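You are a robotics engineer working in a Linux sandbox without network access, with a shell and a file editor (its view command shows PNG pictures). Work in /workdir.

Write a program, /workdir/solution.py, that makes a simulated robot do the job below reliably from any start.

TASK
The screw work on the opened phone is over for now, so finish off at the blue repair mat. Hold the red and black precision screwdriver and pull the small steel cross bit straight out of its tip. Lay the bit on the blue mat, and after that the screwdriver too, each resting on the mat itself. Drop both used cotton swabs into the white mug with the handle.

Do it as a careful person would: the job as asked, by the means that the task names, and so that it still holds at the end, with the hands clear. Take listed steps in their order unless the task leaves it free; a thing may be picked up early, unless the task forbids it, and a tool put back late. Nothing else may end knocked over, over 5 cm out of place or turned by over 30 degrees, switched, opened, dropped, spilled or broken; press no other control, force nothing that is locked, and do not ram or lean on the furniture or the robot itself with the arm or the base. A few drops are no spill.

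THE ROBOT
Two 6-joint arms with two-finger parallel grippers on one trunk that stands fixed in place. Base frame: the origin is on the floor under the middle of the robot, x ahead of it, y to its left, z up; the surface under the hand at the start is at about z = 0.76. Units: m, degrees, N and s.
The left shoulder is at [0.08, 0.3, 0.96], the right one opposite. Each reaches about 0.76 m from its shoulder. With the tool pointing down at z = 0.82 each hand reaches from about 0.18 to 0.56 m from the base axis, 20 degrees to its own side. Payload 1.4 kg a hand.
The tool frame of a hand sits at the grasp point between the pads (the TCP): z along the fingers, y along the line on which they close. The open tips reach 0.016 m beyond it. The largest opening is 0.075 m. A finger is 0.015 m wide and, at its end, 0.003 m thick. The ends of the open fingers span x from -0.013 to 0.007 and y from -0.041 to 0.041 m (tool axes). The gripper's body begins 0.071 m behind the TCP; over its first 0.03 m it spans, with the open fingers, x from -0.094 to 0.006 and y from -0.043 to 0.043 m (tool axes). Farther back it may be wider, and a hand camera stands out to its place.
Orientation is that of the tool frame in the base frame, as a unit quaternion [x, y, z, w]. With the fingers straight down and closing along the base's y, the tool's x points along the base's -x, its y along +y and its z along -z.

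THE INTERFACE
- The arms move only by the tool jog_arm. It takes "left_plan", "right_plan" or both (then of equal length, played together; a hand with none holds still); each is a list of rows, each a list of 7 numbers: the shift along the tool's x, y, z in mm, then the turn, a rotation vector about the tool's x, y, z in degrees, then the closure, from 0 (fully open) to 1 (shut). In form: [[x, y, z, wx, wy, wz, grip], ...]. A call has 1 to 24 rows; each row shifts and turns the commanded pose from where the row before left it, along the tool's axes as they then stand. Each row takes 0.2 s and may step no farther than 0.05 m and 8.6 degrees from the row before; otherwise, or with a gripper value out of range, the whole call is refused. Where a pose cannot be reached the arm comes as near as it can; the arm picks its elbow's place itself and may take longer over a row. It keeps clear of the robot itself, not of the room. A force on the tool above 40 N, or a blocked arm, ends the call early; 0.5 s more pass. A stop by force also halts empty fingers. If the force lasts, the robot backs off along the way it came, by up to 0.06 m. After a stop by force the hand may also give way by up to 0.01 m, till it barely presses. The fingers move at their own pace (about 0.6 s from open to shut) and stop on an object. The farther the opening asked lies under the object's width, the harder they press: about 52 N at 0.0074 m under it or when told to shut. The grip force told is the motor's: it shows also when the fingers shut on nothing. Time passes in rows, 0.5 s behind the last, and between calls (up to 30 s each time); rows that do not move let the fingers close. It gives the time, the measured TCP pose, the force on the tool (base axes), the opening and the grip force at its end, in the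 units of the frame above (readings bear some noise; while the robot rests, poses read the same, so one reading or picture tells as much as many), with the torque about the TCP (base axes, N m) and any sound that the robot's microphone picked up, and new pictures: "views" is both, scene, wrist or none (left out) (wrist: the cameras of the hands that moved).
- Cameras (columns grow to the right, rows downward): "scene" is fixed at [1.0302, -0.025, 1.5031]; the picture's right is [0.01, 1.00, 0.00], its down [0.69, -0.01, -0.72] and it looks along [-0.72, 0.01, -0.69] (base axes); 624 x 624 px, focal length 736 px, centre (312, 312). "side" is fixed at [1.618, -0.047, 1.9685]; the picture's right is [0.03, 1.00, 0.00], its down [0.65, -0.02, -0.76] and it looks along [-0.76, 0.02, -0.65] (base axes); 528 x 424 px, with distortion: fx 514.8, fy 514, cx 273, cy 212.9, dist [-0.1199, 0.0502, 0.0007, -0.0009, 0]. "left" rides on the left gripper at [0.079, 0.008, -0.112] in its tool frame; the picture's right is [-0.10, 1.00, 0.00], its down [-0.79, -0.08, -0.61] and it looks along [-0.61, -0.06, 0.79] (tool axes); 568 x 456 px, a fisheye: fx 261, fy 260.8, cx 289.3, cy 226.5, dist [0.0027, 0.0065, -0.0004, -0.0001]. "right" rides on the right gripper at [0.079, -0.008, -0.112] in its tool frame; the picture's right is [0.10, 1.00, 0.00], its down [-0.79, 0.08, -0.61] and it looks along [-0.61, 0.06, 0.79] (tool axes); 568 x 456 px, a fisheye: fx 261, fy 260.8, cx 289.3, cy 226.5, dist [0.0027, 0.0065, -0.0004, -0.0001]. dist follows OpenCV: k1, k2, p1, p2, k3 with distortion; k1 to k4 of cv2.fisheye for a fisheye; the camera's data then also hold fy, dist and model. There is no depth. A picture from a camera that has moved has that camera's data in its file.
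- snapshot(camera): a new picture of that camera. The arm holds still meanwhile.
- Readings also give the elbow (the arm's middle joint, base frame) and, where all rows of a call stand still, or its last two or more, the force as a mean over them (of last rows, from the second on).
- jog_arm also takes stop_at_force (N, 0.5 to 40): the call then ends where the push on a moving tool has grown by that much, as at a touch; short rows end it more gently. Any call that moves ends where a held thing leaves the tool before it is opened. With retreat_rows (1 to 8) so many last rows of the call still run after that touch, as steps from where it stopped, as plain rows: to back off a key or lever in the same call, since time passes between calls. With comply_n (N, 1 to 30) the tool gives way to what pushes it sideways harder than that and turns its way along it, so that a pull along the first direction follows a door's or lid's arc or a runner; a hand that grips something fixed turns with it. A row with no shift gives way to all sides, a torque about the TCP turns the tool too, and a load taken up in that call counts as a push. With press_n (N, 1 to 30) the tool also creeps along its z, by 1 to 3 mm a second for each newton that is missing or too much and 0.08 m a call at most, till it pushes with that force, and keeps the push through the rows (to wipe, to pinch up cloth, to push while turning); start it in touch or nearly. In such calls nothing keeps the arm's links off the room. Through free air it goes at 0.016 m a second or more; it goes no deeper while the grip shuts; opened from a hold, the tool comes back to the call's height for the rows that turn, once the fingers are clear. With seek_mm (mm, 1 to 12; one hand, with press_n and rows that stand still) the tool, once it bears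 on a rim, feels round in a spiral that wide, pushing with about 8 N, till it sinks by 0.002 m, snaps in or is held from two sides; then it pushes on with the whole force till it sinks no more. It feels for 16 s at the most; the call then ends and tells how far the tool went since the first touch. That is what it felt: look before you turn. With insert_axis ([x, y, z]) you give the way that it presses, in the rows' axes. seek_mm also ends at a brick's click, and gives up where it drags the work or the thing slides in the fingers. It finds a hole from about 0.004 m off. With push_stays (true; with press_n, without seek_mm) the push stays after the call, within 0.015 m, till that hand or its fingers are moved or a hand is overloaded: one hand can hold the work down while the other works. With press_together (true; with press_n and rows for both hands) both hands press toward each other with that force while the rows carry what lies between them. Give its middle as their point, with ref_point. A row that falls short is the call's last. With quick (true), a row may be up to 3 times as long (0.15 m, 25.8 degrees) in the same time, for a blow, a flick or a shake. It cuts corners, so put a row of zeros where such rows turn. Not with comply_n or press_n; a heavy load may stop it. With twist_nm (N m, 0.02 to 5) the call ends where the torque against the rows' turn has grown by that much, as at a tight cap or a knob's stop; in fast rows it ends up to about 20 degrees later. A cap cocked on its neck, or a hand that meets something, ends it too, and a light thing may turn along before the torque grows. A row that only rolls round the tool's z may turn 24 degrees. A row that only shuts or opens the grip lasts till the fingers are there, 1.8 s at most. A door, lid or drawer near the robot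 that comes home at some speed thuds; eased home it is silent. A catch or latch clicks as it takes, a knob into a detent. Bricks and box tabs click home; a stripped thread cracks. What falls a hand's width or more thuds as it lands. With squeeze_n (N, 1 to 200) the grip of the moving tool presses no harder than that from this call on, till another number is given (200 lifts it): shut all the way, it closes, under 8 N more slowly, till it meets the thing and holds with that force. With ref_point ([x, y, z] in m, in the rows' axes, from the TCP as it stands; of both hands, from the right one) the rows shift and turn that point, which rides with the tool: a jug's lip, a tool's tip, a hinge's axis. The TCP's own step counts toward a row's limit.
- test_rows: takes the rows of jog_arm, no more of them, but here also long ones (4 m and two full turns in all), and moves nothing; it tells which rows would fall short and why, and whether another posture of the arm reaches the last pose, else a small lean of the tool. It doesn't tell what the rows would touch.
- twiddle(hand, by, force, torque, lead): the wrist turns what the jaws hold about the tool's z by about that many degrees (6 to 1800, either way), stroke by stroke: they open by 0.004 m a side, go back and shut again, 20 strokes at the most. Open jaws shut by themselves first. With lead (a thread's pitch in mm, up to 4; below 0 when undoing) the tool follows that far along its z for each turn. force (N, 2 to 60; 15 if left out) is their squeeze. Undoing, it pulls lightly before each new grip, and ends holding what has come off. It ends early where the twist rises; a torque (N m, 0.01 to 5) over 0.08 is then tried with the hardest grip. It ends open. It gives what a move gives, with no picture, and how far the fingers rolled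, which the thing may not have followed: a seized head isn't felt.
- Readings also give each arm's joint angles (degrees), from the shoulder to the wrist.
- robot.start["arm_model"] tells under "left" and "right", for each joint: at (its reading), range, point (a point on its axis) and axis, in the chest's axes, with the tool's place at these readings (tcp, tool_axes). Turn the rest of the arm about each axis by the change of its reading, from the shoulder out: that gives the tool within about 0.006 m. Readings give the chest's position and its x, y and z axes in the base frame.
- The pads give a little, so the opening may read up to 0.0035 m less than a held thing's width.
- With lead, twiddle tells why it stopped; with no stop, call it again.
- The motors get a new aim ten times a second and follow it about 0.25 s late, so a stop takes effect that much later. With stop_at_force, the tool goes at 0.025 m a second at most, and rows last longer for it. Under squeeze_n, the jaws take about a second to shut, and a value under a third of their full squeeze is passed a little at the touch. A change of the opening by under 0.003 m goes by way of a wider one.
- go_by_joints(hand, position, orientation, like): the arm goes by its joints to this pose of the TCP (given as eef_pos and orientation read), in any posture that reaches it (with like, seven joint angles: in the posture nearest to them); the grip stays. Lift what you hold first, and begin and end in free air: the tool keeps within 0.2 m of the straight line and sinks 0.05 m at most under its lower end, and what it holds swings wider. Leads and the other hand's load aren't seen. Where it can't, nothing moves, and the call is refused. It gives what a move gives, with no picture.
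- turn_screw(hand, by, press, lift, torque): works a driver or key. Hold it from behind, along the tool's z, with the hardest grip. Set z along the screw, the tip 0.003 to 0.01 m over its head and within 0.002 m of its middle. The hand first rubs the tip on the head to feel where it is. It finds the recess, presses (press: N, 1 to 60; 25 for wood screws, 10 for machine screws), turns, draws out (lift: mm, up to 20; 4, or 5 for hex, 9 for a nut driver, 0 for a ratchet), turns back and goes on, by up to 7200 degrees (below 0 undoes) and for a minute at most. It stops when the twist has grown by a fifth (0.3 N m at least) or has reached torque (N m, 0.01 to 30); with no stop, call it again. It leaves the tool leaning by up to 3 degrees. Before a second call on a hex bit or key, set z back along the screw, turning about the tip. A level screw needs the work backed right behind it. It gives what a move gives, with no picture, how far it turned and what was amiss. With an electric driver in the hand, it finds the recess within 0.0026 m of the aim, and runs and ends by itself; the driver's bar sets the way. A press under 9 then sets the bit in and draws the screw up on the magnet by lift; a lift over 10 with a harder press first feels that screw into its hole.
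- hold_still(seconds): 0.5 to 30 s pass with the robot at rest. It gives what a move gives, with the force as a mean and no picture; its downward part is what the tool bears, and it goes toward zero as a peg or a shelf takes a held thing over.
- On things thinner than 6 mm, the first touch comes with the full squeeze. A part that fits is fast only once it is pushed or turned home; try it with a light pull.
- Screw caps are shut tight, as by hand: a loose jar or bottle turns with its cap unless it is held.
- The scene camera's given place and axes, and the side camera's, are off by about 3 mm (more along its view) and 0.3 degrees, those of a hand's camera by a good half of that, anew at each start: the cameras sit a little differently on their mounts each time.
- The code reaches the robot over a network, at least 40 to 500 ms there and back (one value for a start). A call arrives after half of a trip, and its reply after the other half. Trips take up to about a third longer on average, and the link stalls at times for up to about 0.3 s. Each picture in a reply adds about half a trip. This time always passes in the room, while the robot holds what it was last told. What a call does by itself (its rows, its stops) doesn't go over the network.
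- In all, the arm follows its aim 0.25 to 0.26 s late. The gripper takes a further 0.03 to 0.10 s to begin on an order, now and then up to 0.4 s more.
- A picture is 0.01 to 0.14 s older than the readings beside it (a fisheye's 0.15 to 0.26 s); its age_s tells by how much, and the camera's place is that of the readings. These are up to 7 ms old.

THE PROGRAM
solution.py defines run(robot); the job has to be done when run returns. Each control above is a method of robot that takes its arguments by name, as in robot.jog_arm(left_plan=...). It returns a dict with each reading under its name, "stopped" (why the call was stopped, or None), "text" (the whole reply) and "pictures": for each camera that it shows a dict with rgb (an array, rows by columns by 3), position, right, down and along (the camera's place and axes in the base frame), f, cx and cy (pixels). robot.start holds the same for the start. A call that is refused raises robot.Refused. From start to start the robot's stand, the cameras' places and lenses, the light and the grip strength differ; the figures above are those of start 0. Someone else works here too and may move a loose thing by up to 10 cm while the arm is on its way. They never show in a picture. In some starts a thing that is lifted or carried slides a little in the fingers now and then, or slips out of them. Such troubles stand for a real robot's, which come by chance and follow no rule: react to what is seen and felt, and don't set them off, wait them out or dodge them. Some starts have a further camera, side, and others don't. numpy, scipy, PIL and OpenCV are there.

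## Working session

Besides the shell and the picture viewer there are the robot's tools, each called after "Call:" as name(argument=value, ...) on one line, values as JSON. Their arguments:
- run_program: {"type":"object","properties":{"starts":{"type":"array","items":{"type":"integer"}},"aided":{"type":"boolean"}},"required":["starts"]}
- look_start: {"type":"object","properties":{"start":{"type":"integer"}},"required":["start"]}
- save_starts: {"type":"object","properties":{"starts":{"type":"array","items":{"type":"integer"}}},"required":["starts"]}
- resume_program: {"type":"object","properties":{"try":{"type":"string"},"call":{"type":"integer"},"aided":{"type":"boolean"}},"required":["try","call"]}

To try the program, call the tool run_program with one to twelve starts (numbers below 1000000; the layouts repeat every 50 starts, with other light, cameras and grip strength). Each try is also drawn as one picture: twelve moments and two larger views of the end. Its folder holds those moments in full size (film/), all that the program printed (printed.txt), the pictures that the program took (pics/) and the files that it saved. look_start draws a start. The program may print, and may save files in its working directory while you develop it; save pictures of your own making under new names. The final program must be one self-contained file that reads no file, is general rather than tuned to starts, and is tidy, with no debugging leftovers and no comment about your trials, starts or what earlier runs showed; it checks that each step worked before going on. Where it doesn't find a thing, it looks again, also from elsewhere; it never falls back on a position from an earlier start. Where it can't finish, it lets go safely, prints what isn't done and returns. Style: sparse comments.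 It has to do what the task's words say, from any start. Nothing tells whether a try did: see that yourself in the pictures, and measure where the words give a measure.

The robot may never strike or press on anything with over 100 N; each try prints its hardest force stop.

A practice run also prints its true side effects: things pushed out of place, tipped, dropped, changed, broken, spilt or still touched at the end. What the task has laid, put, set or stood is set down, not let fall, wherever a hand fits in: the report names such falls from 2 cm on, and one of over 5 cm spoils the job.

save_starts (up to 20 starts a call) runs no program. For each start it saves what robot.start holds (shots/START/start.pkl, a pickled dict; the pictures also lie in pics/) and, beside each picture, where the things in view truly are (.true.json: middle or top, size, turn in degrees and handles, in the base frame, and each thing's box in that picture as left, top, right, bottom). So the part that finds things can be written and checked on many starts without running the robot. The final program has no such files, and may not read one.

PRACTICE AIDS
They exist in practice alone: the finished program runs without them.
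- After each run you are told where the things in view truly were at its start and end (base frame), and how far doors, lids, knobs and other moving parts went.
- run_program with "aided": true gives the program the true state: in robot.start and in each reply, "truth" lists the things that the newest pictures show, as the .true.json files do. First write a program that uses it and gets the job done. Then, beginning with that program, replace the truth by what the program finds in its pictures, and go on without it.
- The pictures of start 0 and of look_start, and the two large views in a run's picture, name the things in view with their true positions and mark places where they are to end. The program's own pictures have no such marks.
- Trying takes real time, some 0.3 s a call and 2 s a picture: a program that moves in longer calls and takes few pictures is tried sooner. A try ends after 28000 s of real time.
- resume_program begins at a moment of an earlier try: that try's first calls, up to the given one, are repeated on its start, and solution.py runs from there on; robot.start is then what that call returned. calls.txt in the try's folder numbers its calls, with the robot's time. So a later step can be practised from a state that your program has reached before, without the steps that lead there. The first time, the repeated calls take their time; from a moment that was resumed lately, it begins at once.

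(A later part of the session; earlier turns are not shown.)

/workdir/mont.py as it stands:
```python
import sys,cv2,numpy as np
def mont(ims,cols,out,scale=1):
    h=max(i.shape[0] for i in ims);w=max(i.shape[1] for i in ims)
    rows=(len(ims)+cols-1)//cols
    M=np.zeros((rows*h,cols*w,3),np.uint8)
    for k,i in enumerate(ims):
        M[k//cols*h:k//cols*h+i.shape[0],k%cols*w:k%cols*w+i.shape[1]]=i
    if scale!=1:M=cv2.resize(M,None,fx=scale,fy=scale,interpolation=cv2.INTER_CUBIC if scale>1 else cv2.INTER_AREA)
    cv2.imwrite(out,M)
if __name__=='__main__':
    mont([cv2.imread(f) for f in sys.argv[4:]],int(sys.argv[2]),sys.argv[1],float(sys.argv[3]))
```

View /workdir/tmp/a.png

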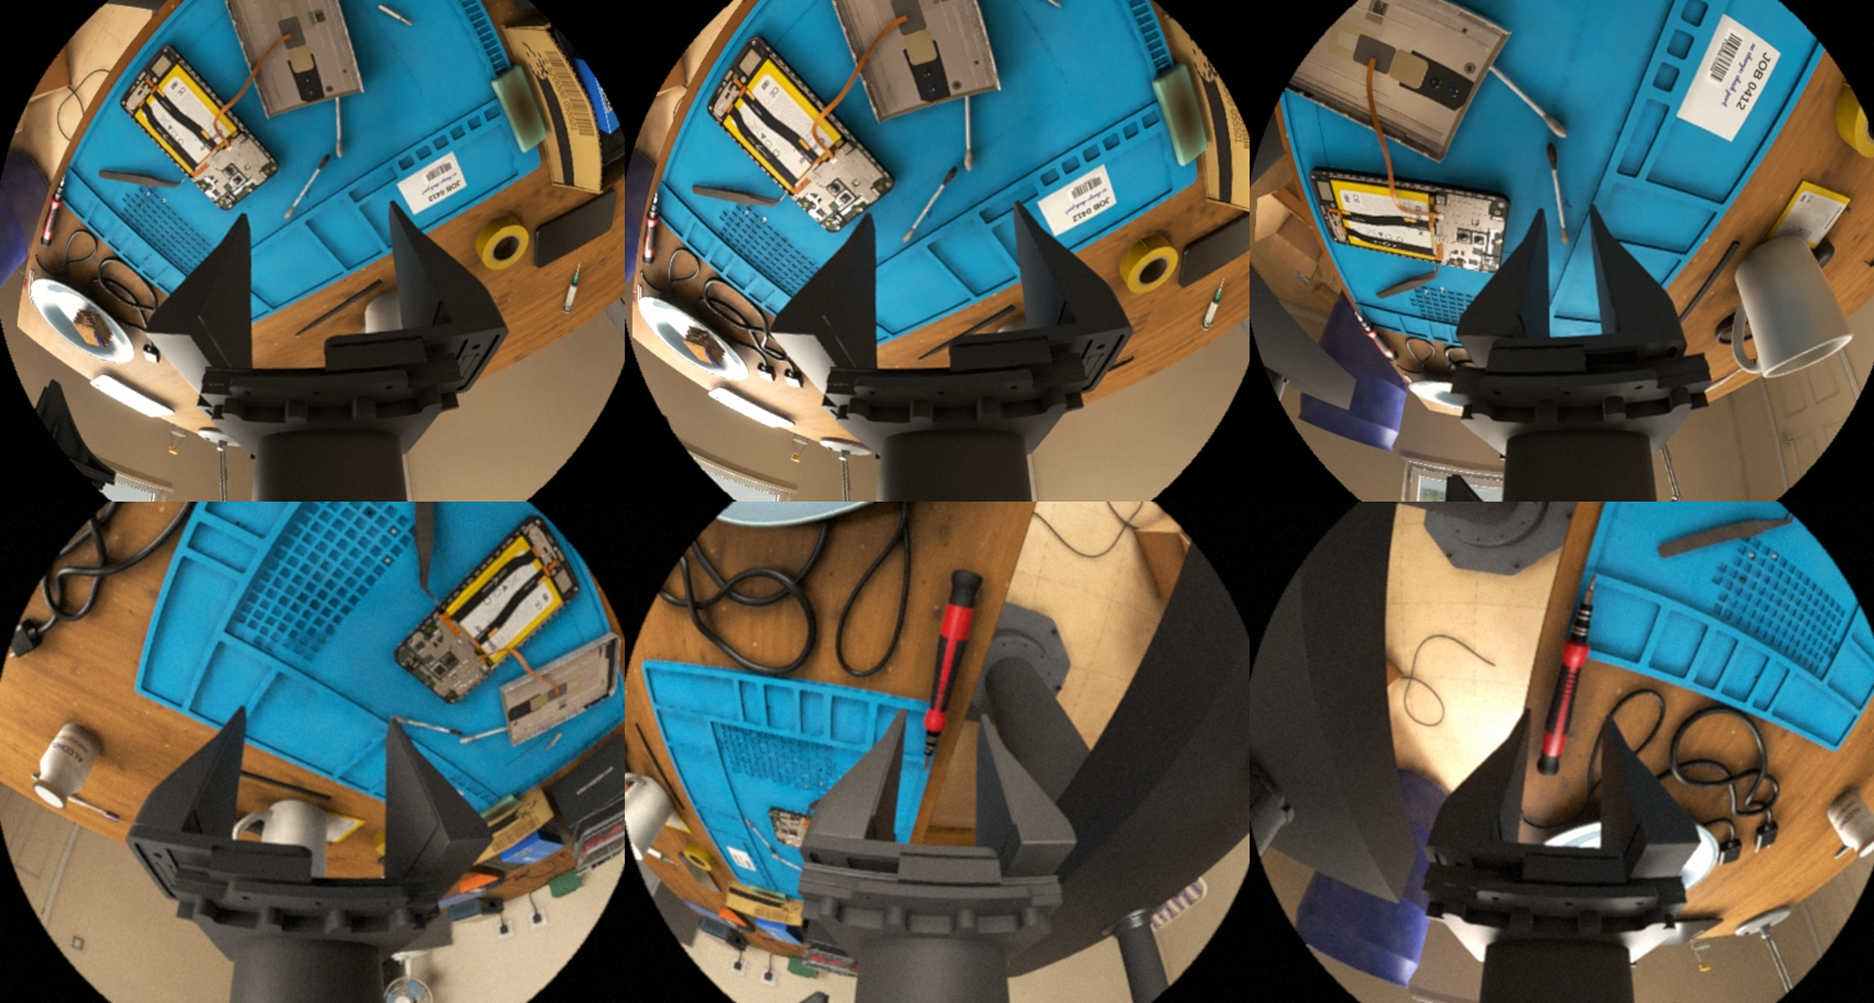

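View /workdir/tmp/b.png

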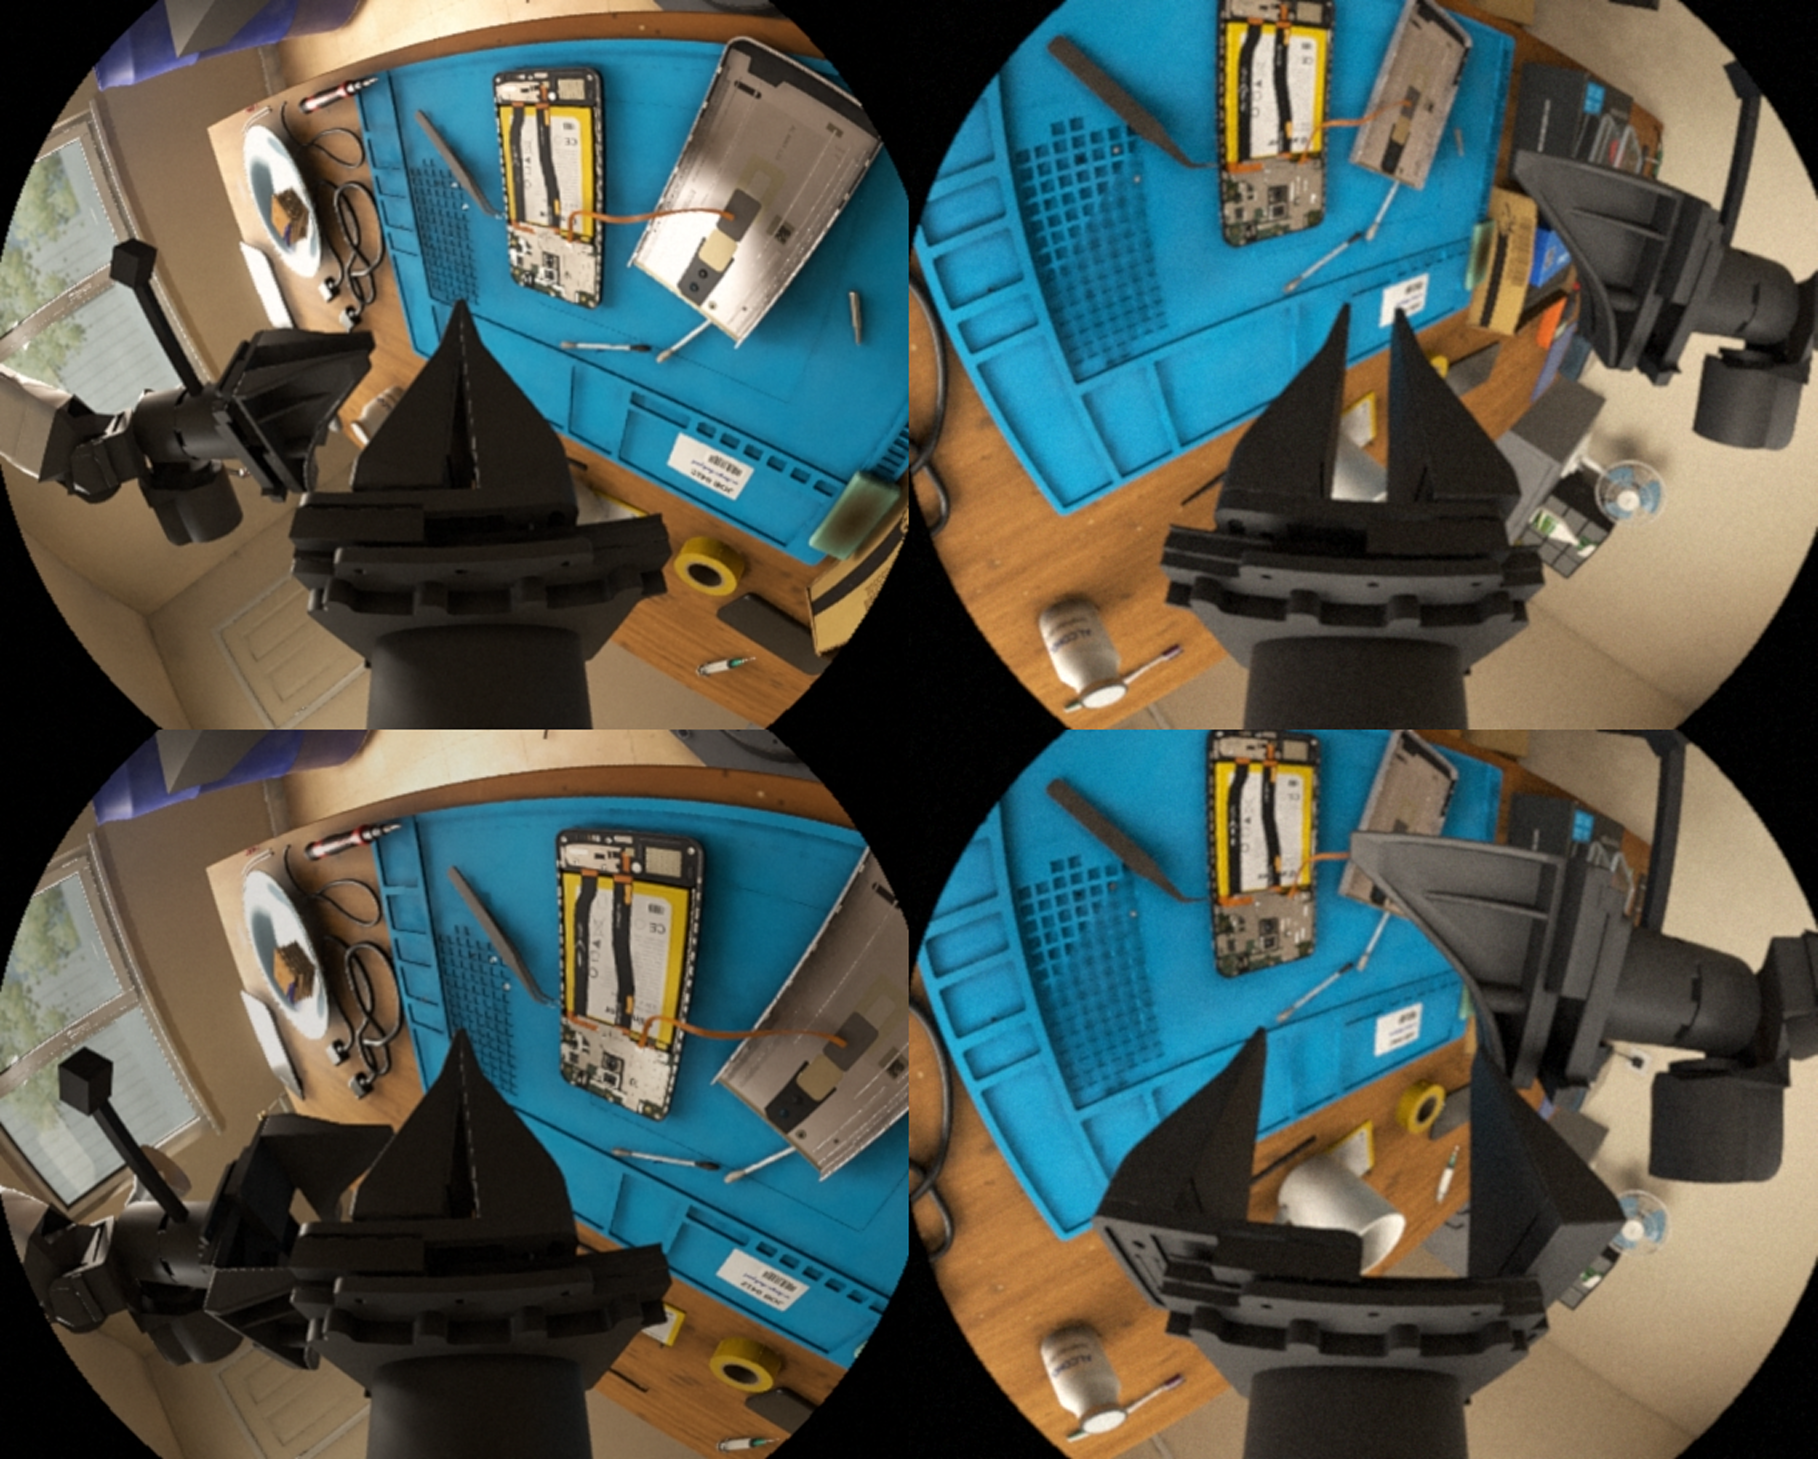

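```bash
cd /workdir; cat > dev/cam0.py <<'E'
import numpy as np, cv2, pickle, json
from scipy.spatial.transform import Rotation as Rot
from scipy import ndimage as ndi
from scipy.optimize import least_squares
def rv(v): return cv2.Rodrigues(np.asarray(v,float))[0]
def vr(R): return Rot.from_matrix(R).as_rotvec()
class View:
    def __init__(s,d):
        s.rgb=np.asarray(d['rgb']);s.p=np.array(d['position'],float)
        s.R=Rot.from_matrix(np.array([d['right'],d['down'],d['along']],float).T).as_matrix()
        s.f=np.array([d['f'],d.get('fy',d['f'])]);s.c=np.array([d['cx'],d['cy']],float)
        s.fish=d.get('model')=='fisheye';s.k=np.array(d.get('dist',[0]*5),float)
    def project(s,P):
        q=(np.asarray(P)-s.p)@s.R
        if s.fish:
            r=np.hypot(q[...,0],q[...,1])+1e-12;t=np.arctan2(r,q[...,2]);t2=t*t;k=s.k
            u=q[...,:2]*(t*(1+t2*(k[0]+t2*(k[1]+t2*(k[2]+t2*k[3]))))/r)[...,None]
        else:
            u=q[...,:2]/q[...,2:];r2=(u*u).sum(-1,keepdims=True);u=u*(1+r2*(s.k[0]+r2*s.k[1]))
        return u*s.f+s.c
    def ray(s,uv):
        u=(np.asarray(uv,float)-s.c)/s.f;r=np.linalg.norm(u,axis=-1,keepdims=True)+1e-12
        if s.fish:
            t=r.copy();k=s.k
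            for _ in range(5):t2=t*t;t=r/(1+t2*(k[0]+t2*(k[1]+t2*(k[2]+t2*k[3]))))
            d=np.concatenate([u/r*np.sin(t),np.cos(t)],-1)
        else:
            d=np.concatenate([u,np.ones_like(r)],-1);d/=np.linalg.norm(d,axis=-1,keepdims=True)
        return d@s.R.T
    def plane(s,uv,z):
        d=s.ray(uv);return s.p+d*((z-s.p[2])/d[...,2:])
    def ortho(s,x0,x1,y0,y1,z,res):
        X,Y=np.meshgrid(np.arange(x0,x1,res),np.arange(y0,y1,res),indexing='ij')
        uv=s.project(np.stack([X,Y,np.full_like(X,z)],-1)).astype(np.float32)
        return cv2.remap(s.rgb,uv[...,0],uv[...,1],cv2.INTER_CUBIC)
E
cat > tmp/o.py <<'E'
import sys;sys.path[:0]=['dev','.']
from cam0 import *
from mont import mont
# fit each scene camera to the mat's outline, then average
def blue(rgb):
    a=rgb.astype(np.float32);return (a[...,2]-a[...,0])/(a.sum(-1)+30)
acc=[];
for s in [0,2,3,4,7,10,12,13,15,16,17,18,22,24,26,27,32,33,35,37,38,39]:
    d=pickle.load(open(f'shots/{s}/start.pkl','rb'));v=View(d['pictures']['scene'])
    c=np.array([t for t in json.load(open(f'shots/{s}/pics/000_scene.true.json'))['things'] if 'mat' in t['name']][0]['centre'])
    a=v.rgb.astype(np.float32);B=a[...,2]-a[...,0]
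    P=[];N=[]
    for n,h,l in(((1,0),.15,.2245),((-1,0),.15,.2245),((0,1),.2245,.15),((0,-1),.2245,.15)):
        n=np.array([*n,0.]);t=np.array([-n[1],n[0],0])
        for u in np.arange(-l+.01,l-.01,.005):
            p=c+n*h+t*u;p[2]=.76 if (v.p-p)@n>0 else .766;P.append(p);N.append(n)
    P=np.array(P);N=np.array(N);p0=v.p.copy();R0=v.R.copy();x=np.zeros(6)
    for it in range(3):
        o=np.linspace(-.015,.015,121)
        uv=v.project(P[:,None]+N[:,None]*o[None,:,None]);g=-ndi.gaussian_filter1d(ndi.map_coordinates(B,[uv[...,1],uv[...,0]],order=1),3,axis=1,order=1)
        k=g.argmax(1);ok=g.max(1)>8;U=uv[np.arange(len(k)),k][ok]
        def f(x):
            v.p=p0+x[:3];v.R=rv(x[3:])@R0
            return np.r_[((v.plane(U,P[ok,2:])-P[ok])*N[ok]).sum(1)/.0005,x[:3]/.003,x[3:]/.005]
        r=least_squares(f,x,loss='cauchy');x=r.x;f(x)
    print(s,(x[:3]*1000).round(1),np.degrees(x[3:]).round(2),np.median(abs(r.fun)).round(2))
    acc.append(v.ortho(c[0]-.17,c[0]+.16999,c[1]-.24,c[1]+.23999,.766,.00025).astype(float))
o=np.median(acc,0).astype(np.uint8)[...,::-1].copy()
for y in range(-220,240,20):cv2.putText(o,str(y),((y+240)*4-15,12),0,.4,(255,255,255));cv2.line(o,((y+240)*4,15),((y+240)*4,30),(255,255,255))
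for x in range(-160,170,20):cv2.putText(o,str(x),(0,(x+170)*4-3),0,.4,(255,255,255));cv2.line(o,(20,(x+170)*4),(45,(x+170)*4),(255,255,255))
cv2.imwrite('tmp/ortho.png',o)
E
python3 tmp/o.py
```

```text
bash:  1307 Killed                     python3 tmp/o.py
```

View /workdir/tmp/ortho.png

```text
The path /workdir/tmp/ortho.png does not exist. Please provide a valid path.
```

```bash
cd /workdir; free -m; cat /sys/fs/cgroup/memory.max; df -h . | tail -1; sed -i 's/\.00025)\.astype(float))/.00025))/' tmp/o.py; python3 -u tmp/o.py
```

```text
               total        used        free      shared  buff/cache   available
Mem:            3984         224        3864          13          40        3760
Swap:              0           0           0
/dev/vda        252G  1.7G   80G   2% /
0 [ 2.8 -1.8 -3.7] [0.01 0.3  0.01] 0.48
2 [ 2.3  1.  -5.8] [-0.16  0.24  0.02] 0.03
3 [ 2.1 -4.7 -6.2] [-0.17  0.31  0.  ] 0.03
4 [  6.  -11.   -7.3] [0.49 0.48 0.07] 0.49
7 [ 8.5  0.1 -0.8] [ 0.05  0.28 -0.14] 0.49
10 [ 3.9 -4.7 -4.9] [ 0.19  0.17 -0.55] 0.48
12 [11.8 -0.4  2.2] [ 0.1   0.64 -0.13] 0.06
13 [ 6.  -1.9 -6.7] [ 0.46  0.28 -0.26] 0.49
15 [ 7.6 -2.6 -2.5] [-0.13  0.49 -0.13] 0.42
16 [ 3.1 -0.5 -4.6] [ 0.46  0.18 -0.07] 0.05
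17 [-0.2 -0.6 -3.4] [0.1  0.23 0.06] 0.47
18 [ 3.   2.2 -6.6] [ 0.24  0.35 -0.06] 0.03
22 [ 6.5  1.8 -7.6] [-0.06  0.02 -0.12] 0.01
24 [-1.3 -0.6 -5.8] [-0.04  0.41 -0.08] 0.03
26 [-0.2 -2.8 -2.1] [ 0.09  0.12 -0.28] 0.03
27 [ 3.6 -2.2  0.2] [-0.12  0.15 -0.29] 0.44
32 [ 5.   0.  -9.4] [ 0.18  0.13 -0.08] 0.47
33 [ 5.5 -2.6 -4.3] [ 0.18  0.11 -0.09] 0.48
35 [ 7.7 -1.7 -4. ] [-0.39  0.68 -0.23] 0.45
37 [ 5.7 -2.2 -3.8] [ 0.09  0.21 -0.05] 0.4
38 [ 5.5 -2.9 -1.3] [ 0.03  0.34 -0.03] 0.42
39 [ 3.7 -6.3 -8.1] [0.09 0.04 0.09] 0.44cat: /sys/fs/cgroup/memory.max: No such file or directory
```

View /workdir/tmp/ortho.png

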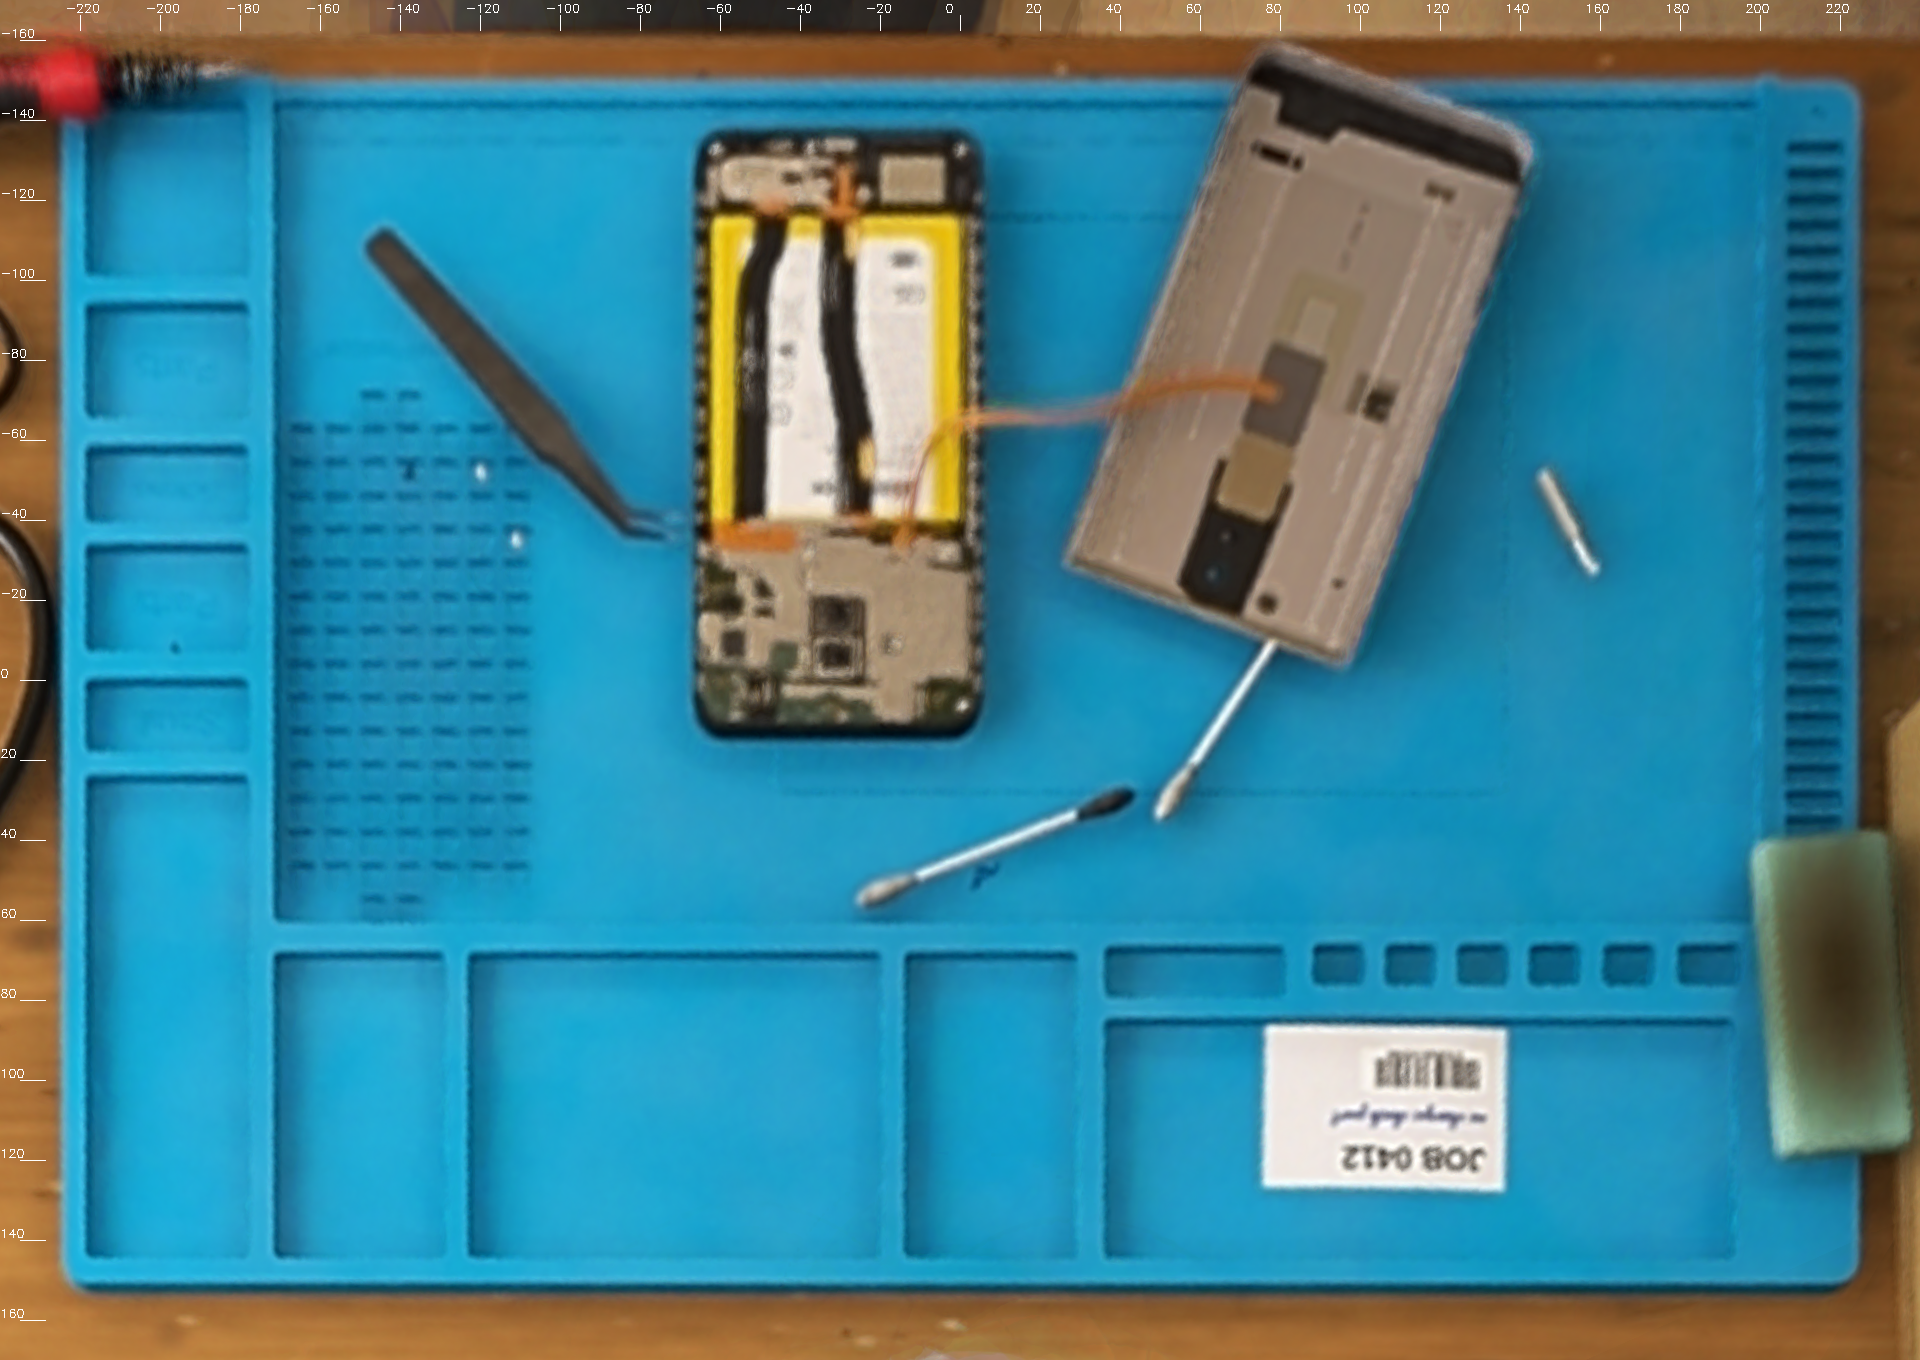

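```bash
cd /workdir; cat > dev/reg0.py <<'E'
from cam0 import *
POCK=[(a,b,-218.5,-178) for a,b in((-144,-101),(-95,-65.5),(-59,-39.5),(-34,-7),(-.5,18),(23.5,144))]+\
 [(68,144,-171.5,-128.5),(68,144,-123,-20),(68,144,-14,29),(84.5,144,36,193.5),(66.5,79,36,81)]+\
 [(66,76,a,b) for a,b in((88,101),(106,119),(124,137),(142,155),(160.5,173),(179,194))]+[(-144,60.5,-171.5,199.5)]
def edges(rects,step=4,trim=3):
    P=[];N=[];I=[]
    for i,r in enumerate(rects):
        for j in range(4):
            a=j//2;lo,hi=r[2-2*a],r[3-2*a]
            for u in np.linspace(lo+trim,hi-trim,max(2,int((hi-lo)/step))):
                p=[0,0,0];p[a]=r[j];p[1-a]=u;n=[0,0,0];n[a]=1 if j%2 else -1
                P.append(p);N.append(n);I.append(i*4+j)
    return np.array(P)/1000,np.array(N,float),np.array(I)
def samp(im,uv):
    uv=uv.astype(np.float32);return cv2.remap(im,uv[...,0],uv[...,1],cv2.INTER_LINEAR)
def register(v,c,pivot,POCK=POCK,OUT=(-150,150,-224.5,224.5)):
    a=cv2.GaussianBlur(v.rgb.astype(np.float32),(0,0),.7)
    B=(a[...,2]-a[...,0])/(a[...,2]+a[...,0]+30);L=np.log(a[...,1]+a[...,2]+10);D=a[...,2]-a[...,0]
    Po,No,Io=edges([OUT],4,10);Pi,Ni,Ii=edges(POCK);Ni=-Ni
    c=np.array([c[0],c[1],.766]);Po=Po+c;Pi=Pi+c
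    Po[((v.p-Po)*No).sum(1)>0,2]=.76
    p0,R0=v.p.copy(),v.R.copy();x=np.zeros(6)
    def setp(x):
        Q=rv(x[3:]);v.p=pivot+Q@(p0-pivot)+x[:3];v.R=Q@R0
    def find(P,N,I,w,outer):
        u=v.project(P);t=v.project(P+np.cross([0,0,1],N)*1e-3)-u;n=np.c_[t[:,1],-t[:,0]];n/=np.linalg.norm(n,axis=1)[:,None]
        sc=((v.project(P+N*1e-3)-u)*n).sum(1);n*=np.sign(sc)[:,None]
        o=np.arange(-w-3,w+3.01,.5);uv=u[:,None]+n[:,None]*o[None,:,None]
        b=samp(B,uv);s=samp(D if outer else L,uv);g=s[:,5:-7]-s[:,7:-5]
        if outer: ok=(b[:,:-12]>.25)&(b[:,12:]<-.12);th=8
        else: ok=(b[:,:-12]>.3)&(b[:,12:]>.3)&(abs(sc)>.45)[:,None];th=.03
        k=(g*ok).argmax(1);r=np.arange(len(k));good=ok[r,k]&(g[r,k]>th)&(k>0)&(k<g.shape[1]-1)
        r=r[good];k=k[good];A,M,C=g[r,k-1],g[r,k],g[r,k+1]
        off=o[k+6]+.5*np.clip((A-C)/(2*(A-2*M+C)-1e-9),-1,1)
        return P[r],n[r],u[r]+n[r]*off[:,None],I[r],abs(sc[r])
    for w,wi,s in((45,0,8),(25,0,3),(10,0,1.5),(6,7,1.5),(4,4,.8),(3,2.5,.5)):
        m=[find(Po,No,Io-4,w,True)]+([find(Pi,Ni,Ii,wi,False)] if wi else [])
        P,n,U,I,sc=[np.concatenate(z) for z in zip(*m)]
        def f(x):
            setp(x);e=((v.project(P)-U)*n).sum(1)/s
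            return np.r_[np.sign(e)*np.sqrt(np.log1p(e*e)),x[:3]/.006,x[3:]/.06]
        r=least_squares(f,x,x_scale=[.01]*3+[.05]*3);x=r.x;setp(x)
    e=((v.project(P)-U)*n).sum(1)
    return x,dict(e=e,I=I,sc=sc,U=U,P=P,n=n,sd=np.sqrt(np.diag(np.linalg.inv(r.jac.T@r.jac))),all=np.r_[Po,Pi])
E
cat > tmp/r.py <<'E'
import sys;sys.path[:0]=['dev','.']
from reg0 import *
from mont import mont
np.set_printoptions(precision=4, suppress=True, linewidth=200)
log=pickle.load(open('runs/003_start0/log.pkl','rb'));ims=[]
for i,(n,k,r,cmd) in enumerate(log):
    if 'clock' in r:last=r
    for h in('left','right'):
        if h in r['pictures']:
            v=View(r['pictures'][h]);x,o=register(v,(.418,.028),np.array(last[h+'_eef_pos']))
            print(i,h,(x[:3]*1e3).round(1),np.degrees(x[3:]).round(2),(abs(o['e'])<.7).sum(),len(o['e']),np.median(abs(o['e'])).round(2),(o['sd'][:3]*1e3).round(2),last[h+'_joint angles'])
            im=v.rgb[...,::-1].copy()
            for u in v.project(o['all']):cv2.circle(im,tuple(np.round(u).astype(int)),0,(0,0,255))
            ims.append(im)
mont(ims[:16],4,'tmp/a.png',.85)
E
time python3 tmp/r.py
```

```text
0 left [1.6 0.9 1.4] [-0.14 -0.66 -1.23] 307 367 0.17 [0.18 0.12 0.5 ] [0.3, 7.9, 0.0, 118.3, 53.8, 90.3, -0.2]
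0 right [ 0.8  0.9 -1.6] [ 0.06  0.33 -1.24] 448 525 0.24 [0.24 0.13 0.32] [0.2, 26.8, 0.0, 93.3, 59.8, 90.4, -0.3]
6 left [2.2 1.1 0.8] [ 0.07 -0.51 -1.01] 511 562 0.23 [0.28 0.26 0.17] [26.2, 41.0, 0.0, 55.1, 83.3, 90.0, 1.7]
7 left [2.8 0.8 0.5] [ 0.25 -0.3  -1.03] 597 662 0.22 [0.13 0.15 0.08] [31.9, 55.8, 0.0, 44.7, 79.6, 89.9, 2.1]
8 left [2.9 1.2 0.5] [ 0.22 -0.31 -1.05] 615 692 0.25 [0.08 0.1  0.07] [31.9, 57.2, 0.0, 52.8, 69.2, 89.9, 2.1]
9 left [1.9 0.7 0.3] [ 0.63  0.01 -0.73] 412 447 0.26 [0.06 0.07 0.06] [33.8, 55.1, 0.0, 63.3, 54.2, 84.5, -34.4]
34 left [2.  0.4 0.7] [ 0.5  -0.2  -0.96] 396 446 0.27 [0.06 0.08 0.06] [33.8, 54.1, 0.0, 63.6, 54.2, 84.5, -34.8]
35 left [ 1.1 -3.7  1.3] [-0.14 -0.11 -1.25] 385 418 0.18 [0.15 0.12 0.08] [29.7, 31.4, 0.0, 92.7, 56.4, 89.8, -60.1]
36 left [-0.3 -0.3  2.6] [ 0.54 -0.05 -1.34] 477 507 0.13 [0.12 0.11 0.13] [19.9, 37.6, 0.0, 81.0, 42.6, 96.6, 18.2]
37 left [2.4 3.5 1.6] [ 0.14 -0.38 -1.2 ] 426 486 0.18 [0.12 0.15 0.13] [20.7, 25.4, 0.0, 102.1, 52.9, 90.3, 50.5]
39 right [ 1.3 -3.3 -1.8] [ 0.09  0.47 -1.41] 536 609 0.26 [0.23 0.14 0.16] [29.6, 38.8, 0.0, 63.5, 77.5, 90.0, 4.5]
40 right [-0.1 -1.2 -2.1] [-0.12  0.87 -0.89] 499 569 0.24 [0.09 0.1  0.1 ] [29.3, 46.0, 0.0, 69.7, 53.5, 90.0, -0.6]
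41 right [-1.1 -1.5 -1.8] [-0.43  0.41 -1.51] 468 506 0.2 [0.16 0.15 0.23] [30.8, 2.2, 0.0, 125.9, 51.8, 89.7, -68.8]
42 right [-0.4 -2.1 -1.6] [-0.32  0.62 -1.39] 457 514 0.2 [0.13 0.14 0.2 ] [31.1, 4.3, 0.0, 135.5, 39.8, 89.7, -68.7]
44 right [ 2.2 -3.1 -2.6] [ 0.25  0.46 -1.1 ] 349 406 0.23 [0.09 0.16 0.25] [10.3, 2.3, 0.0, 139.1, 39.1, 89.9, 89.9]
47 left [ 2.7  3.1 -0.8] [ 0.48 -1.14 -0.62] 522 575 0.18 [0.14 0.19 0.11] [21.0, 22.3, 0.0, 108.4, 29.0, 49.2, 28.3]
48 right [ 1.1 -0.7 -0.9] [-0.33  1.58 -0.59] 539 612 0.2 [0.14 0.11 0.13] [18.3, 33.5, 0.0, 91.2, 38.0, 48.2, 24.6]
50 left [ 2.7  3.5 -1.5] [ 0.63 -0.88 -0.69] 484 553 0.24 [0.11 0.19 0.1 ] [30.0, 27.5, 0.0, 109.4, 16.4, 51.9, 39.0]
51 right [ 0.5 -1.  -2.3] [-0.45  1.28 -0.65] 469 530 0.22 [0.21 0.13 0.17] [18.2, 33.4, 0.0, 88.8, 41.6, 47.9, 24.8]
real	0m2.061s
user	0m2.083s
sys	0m0.171s
```

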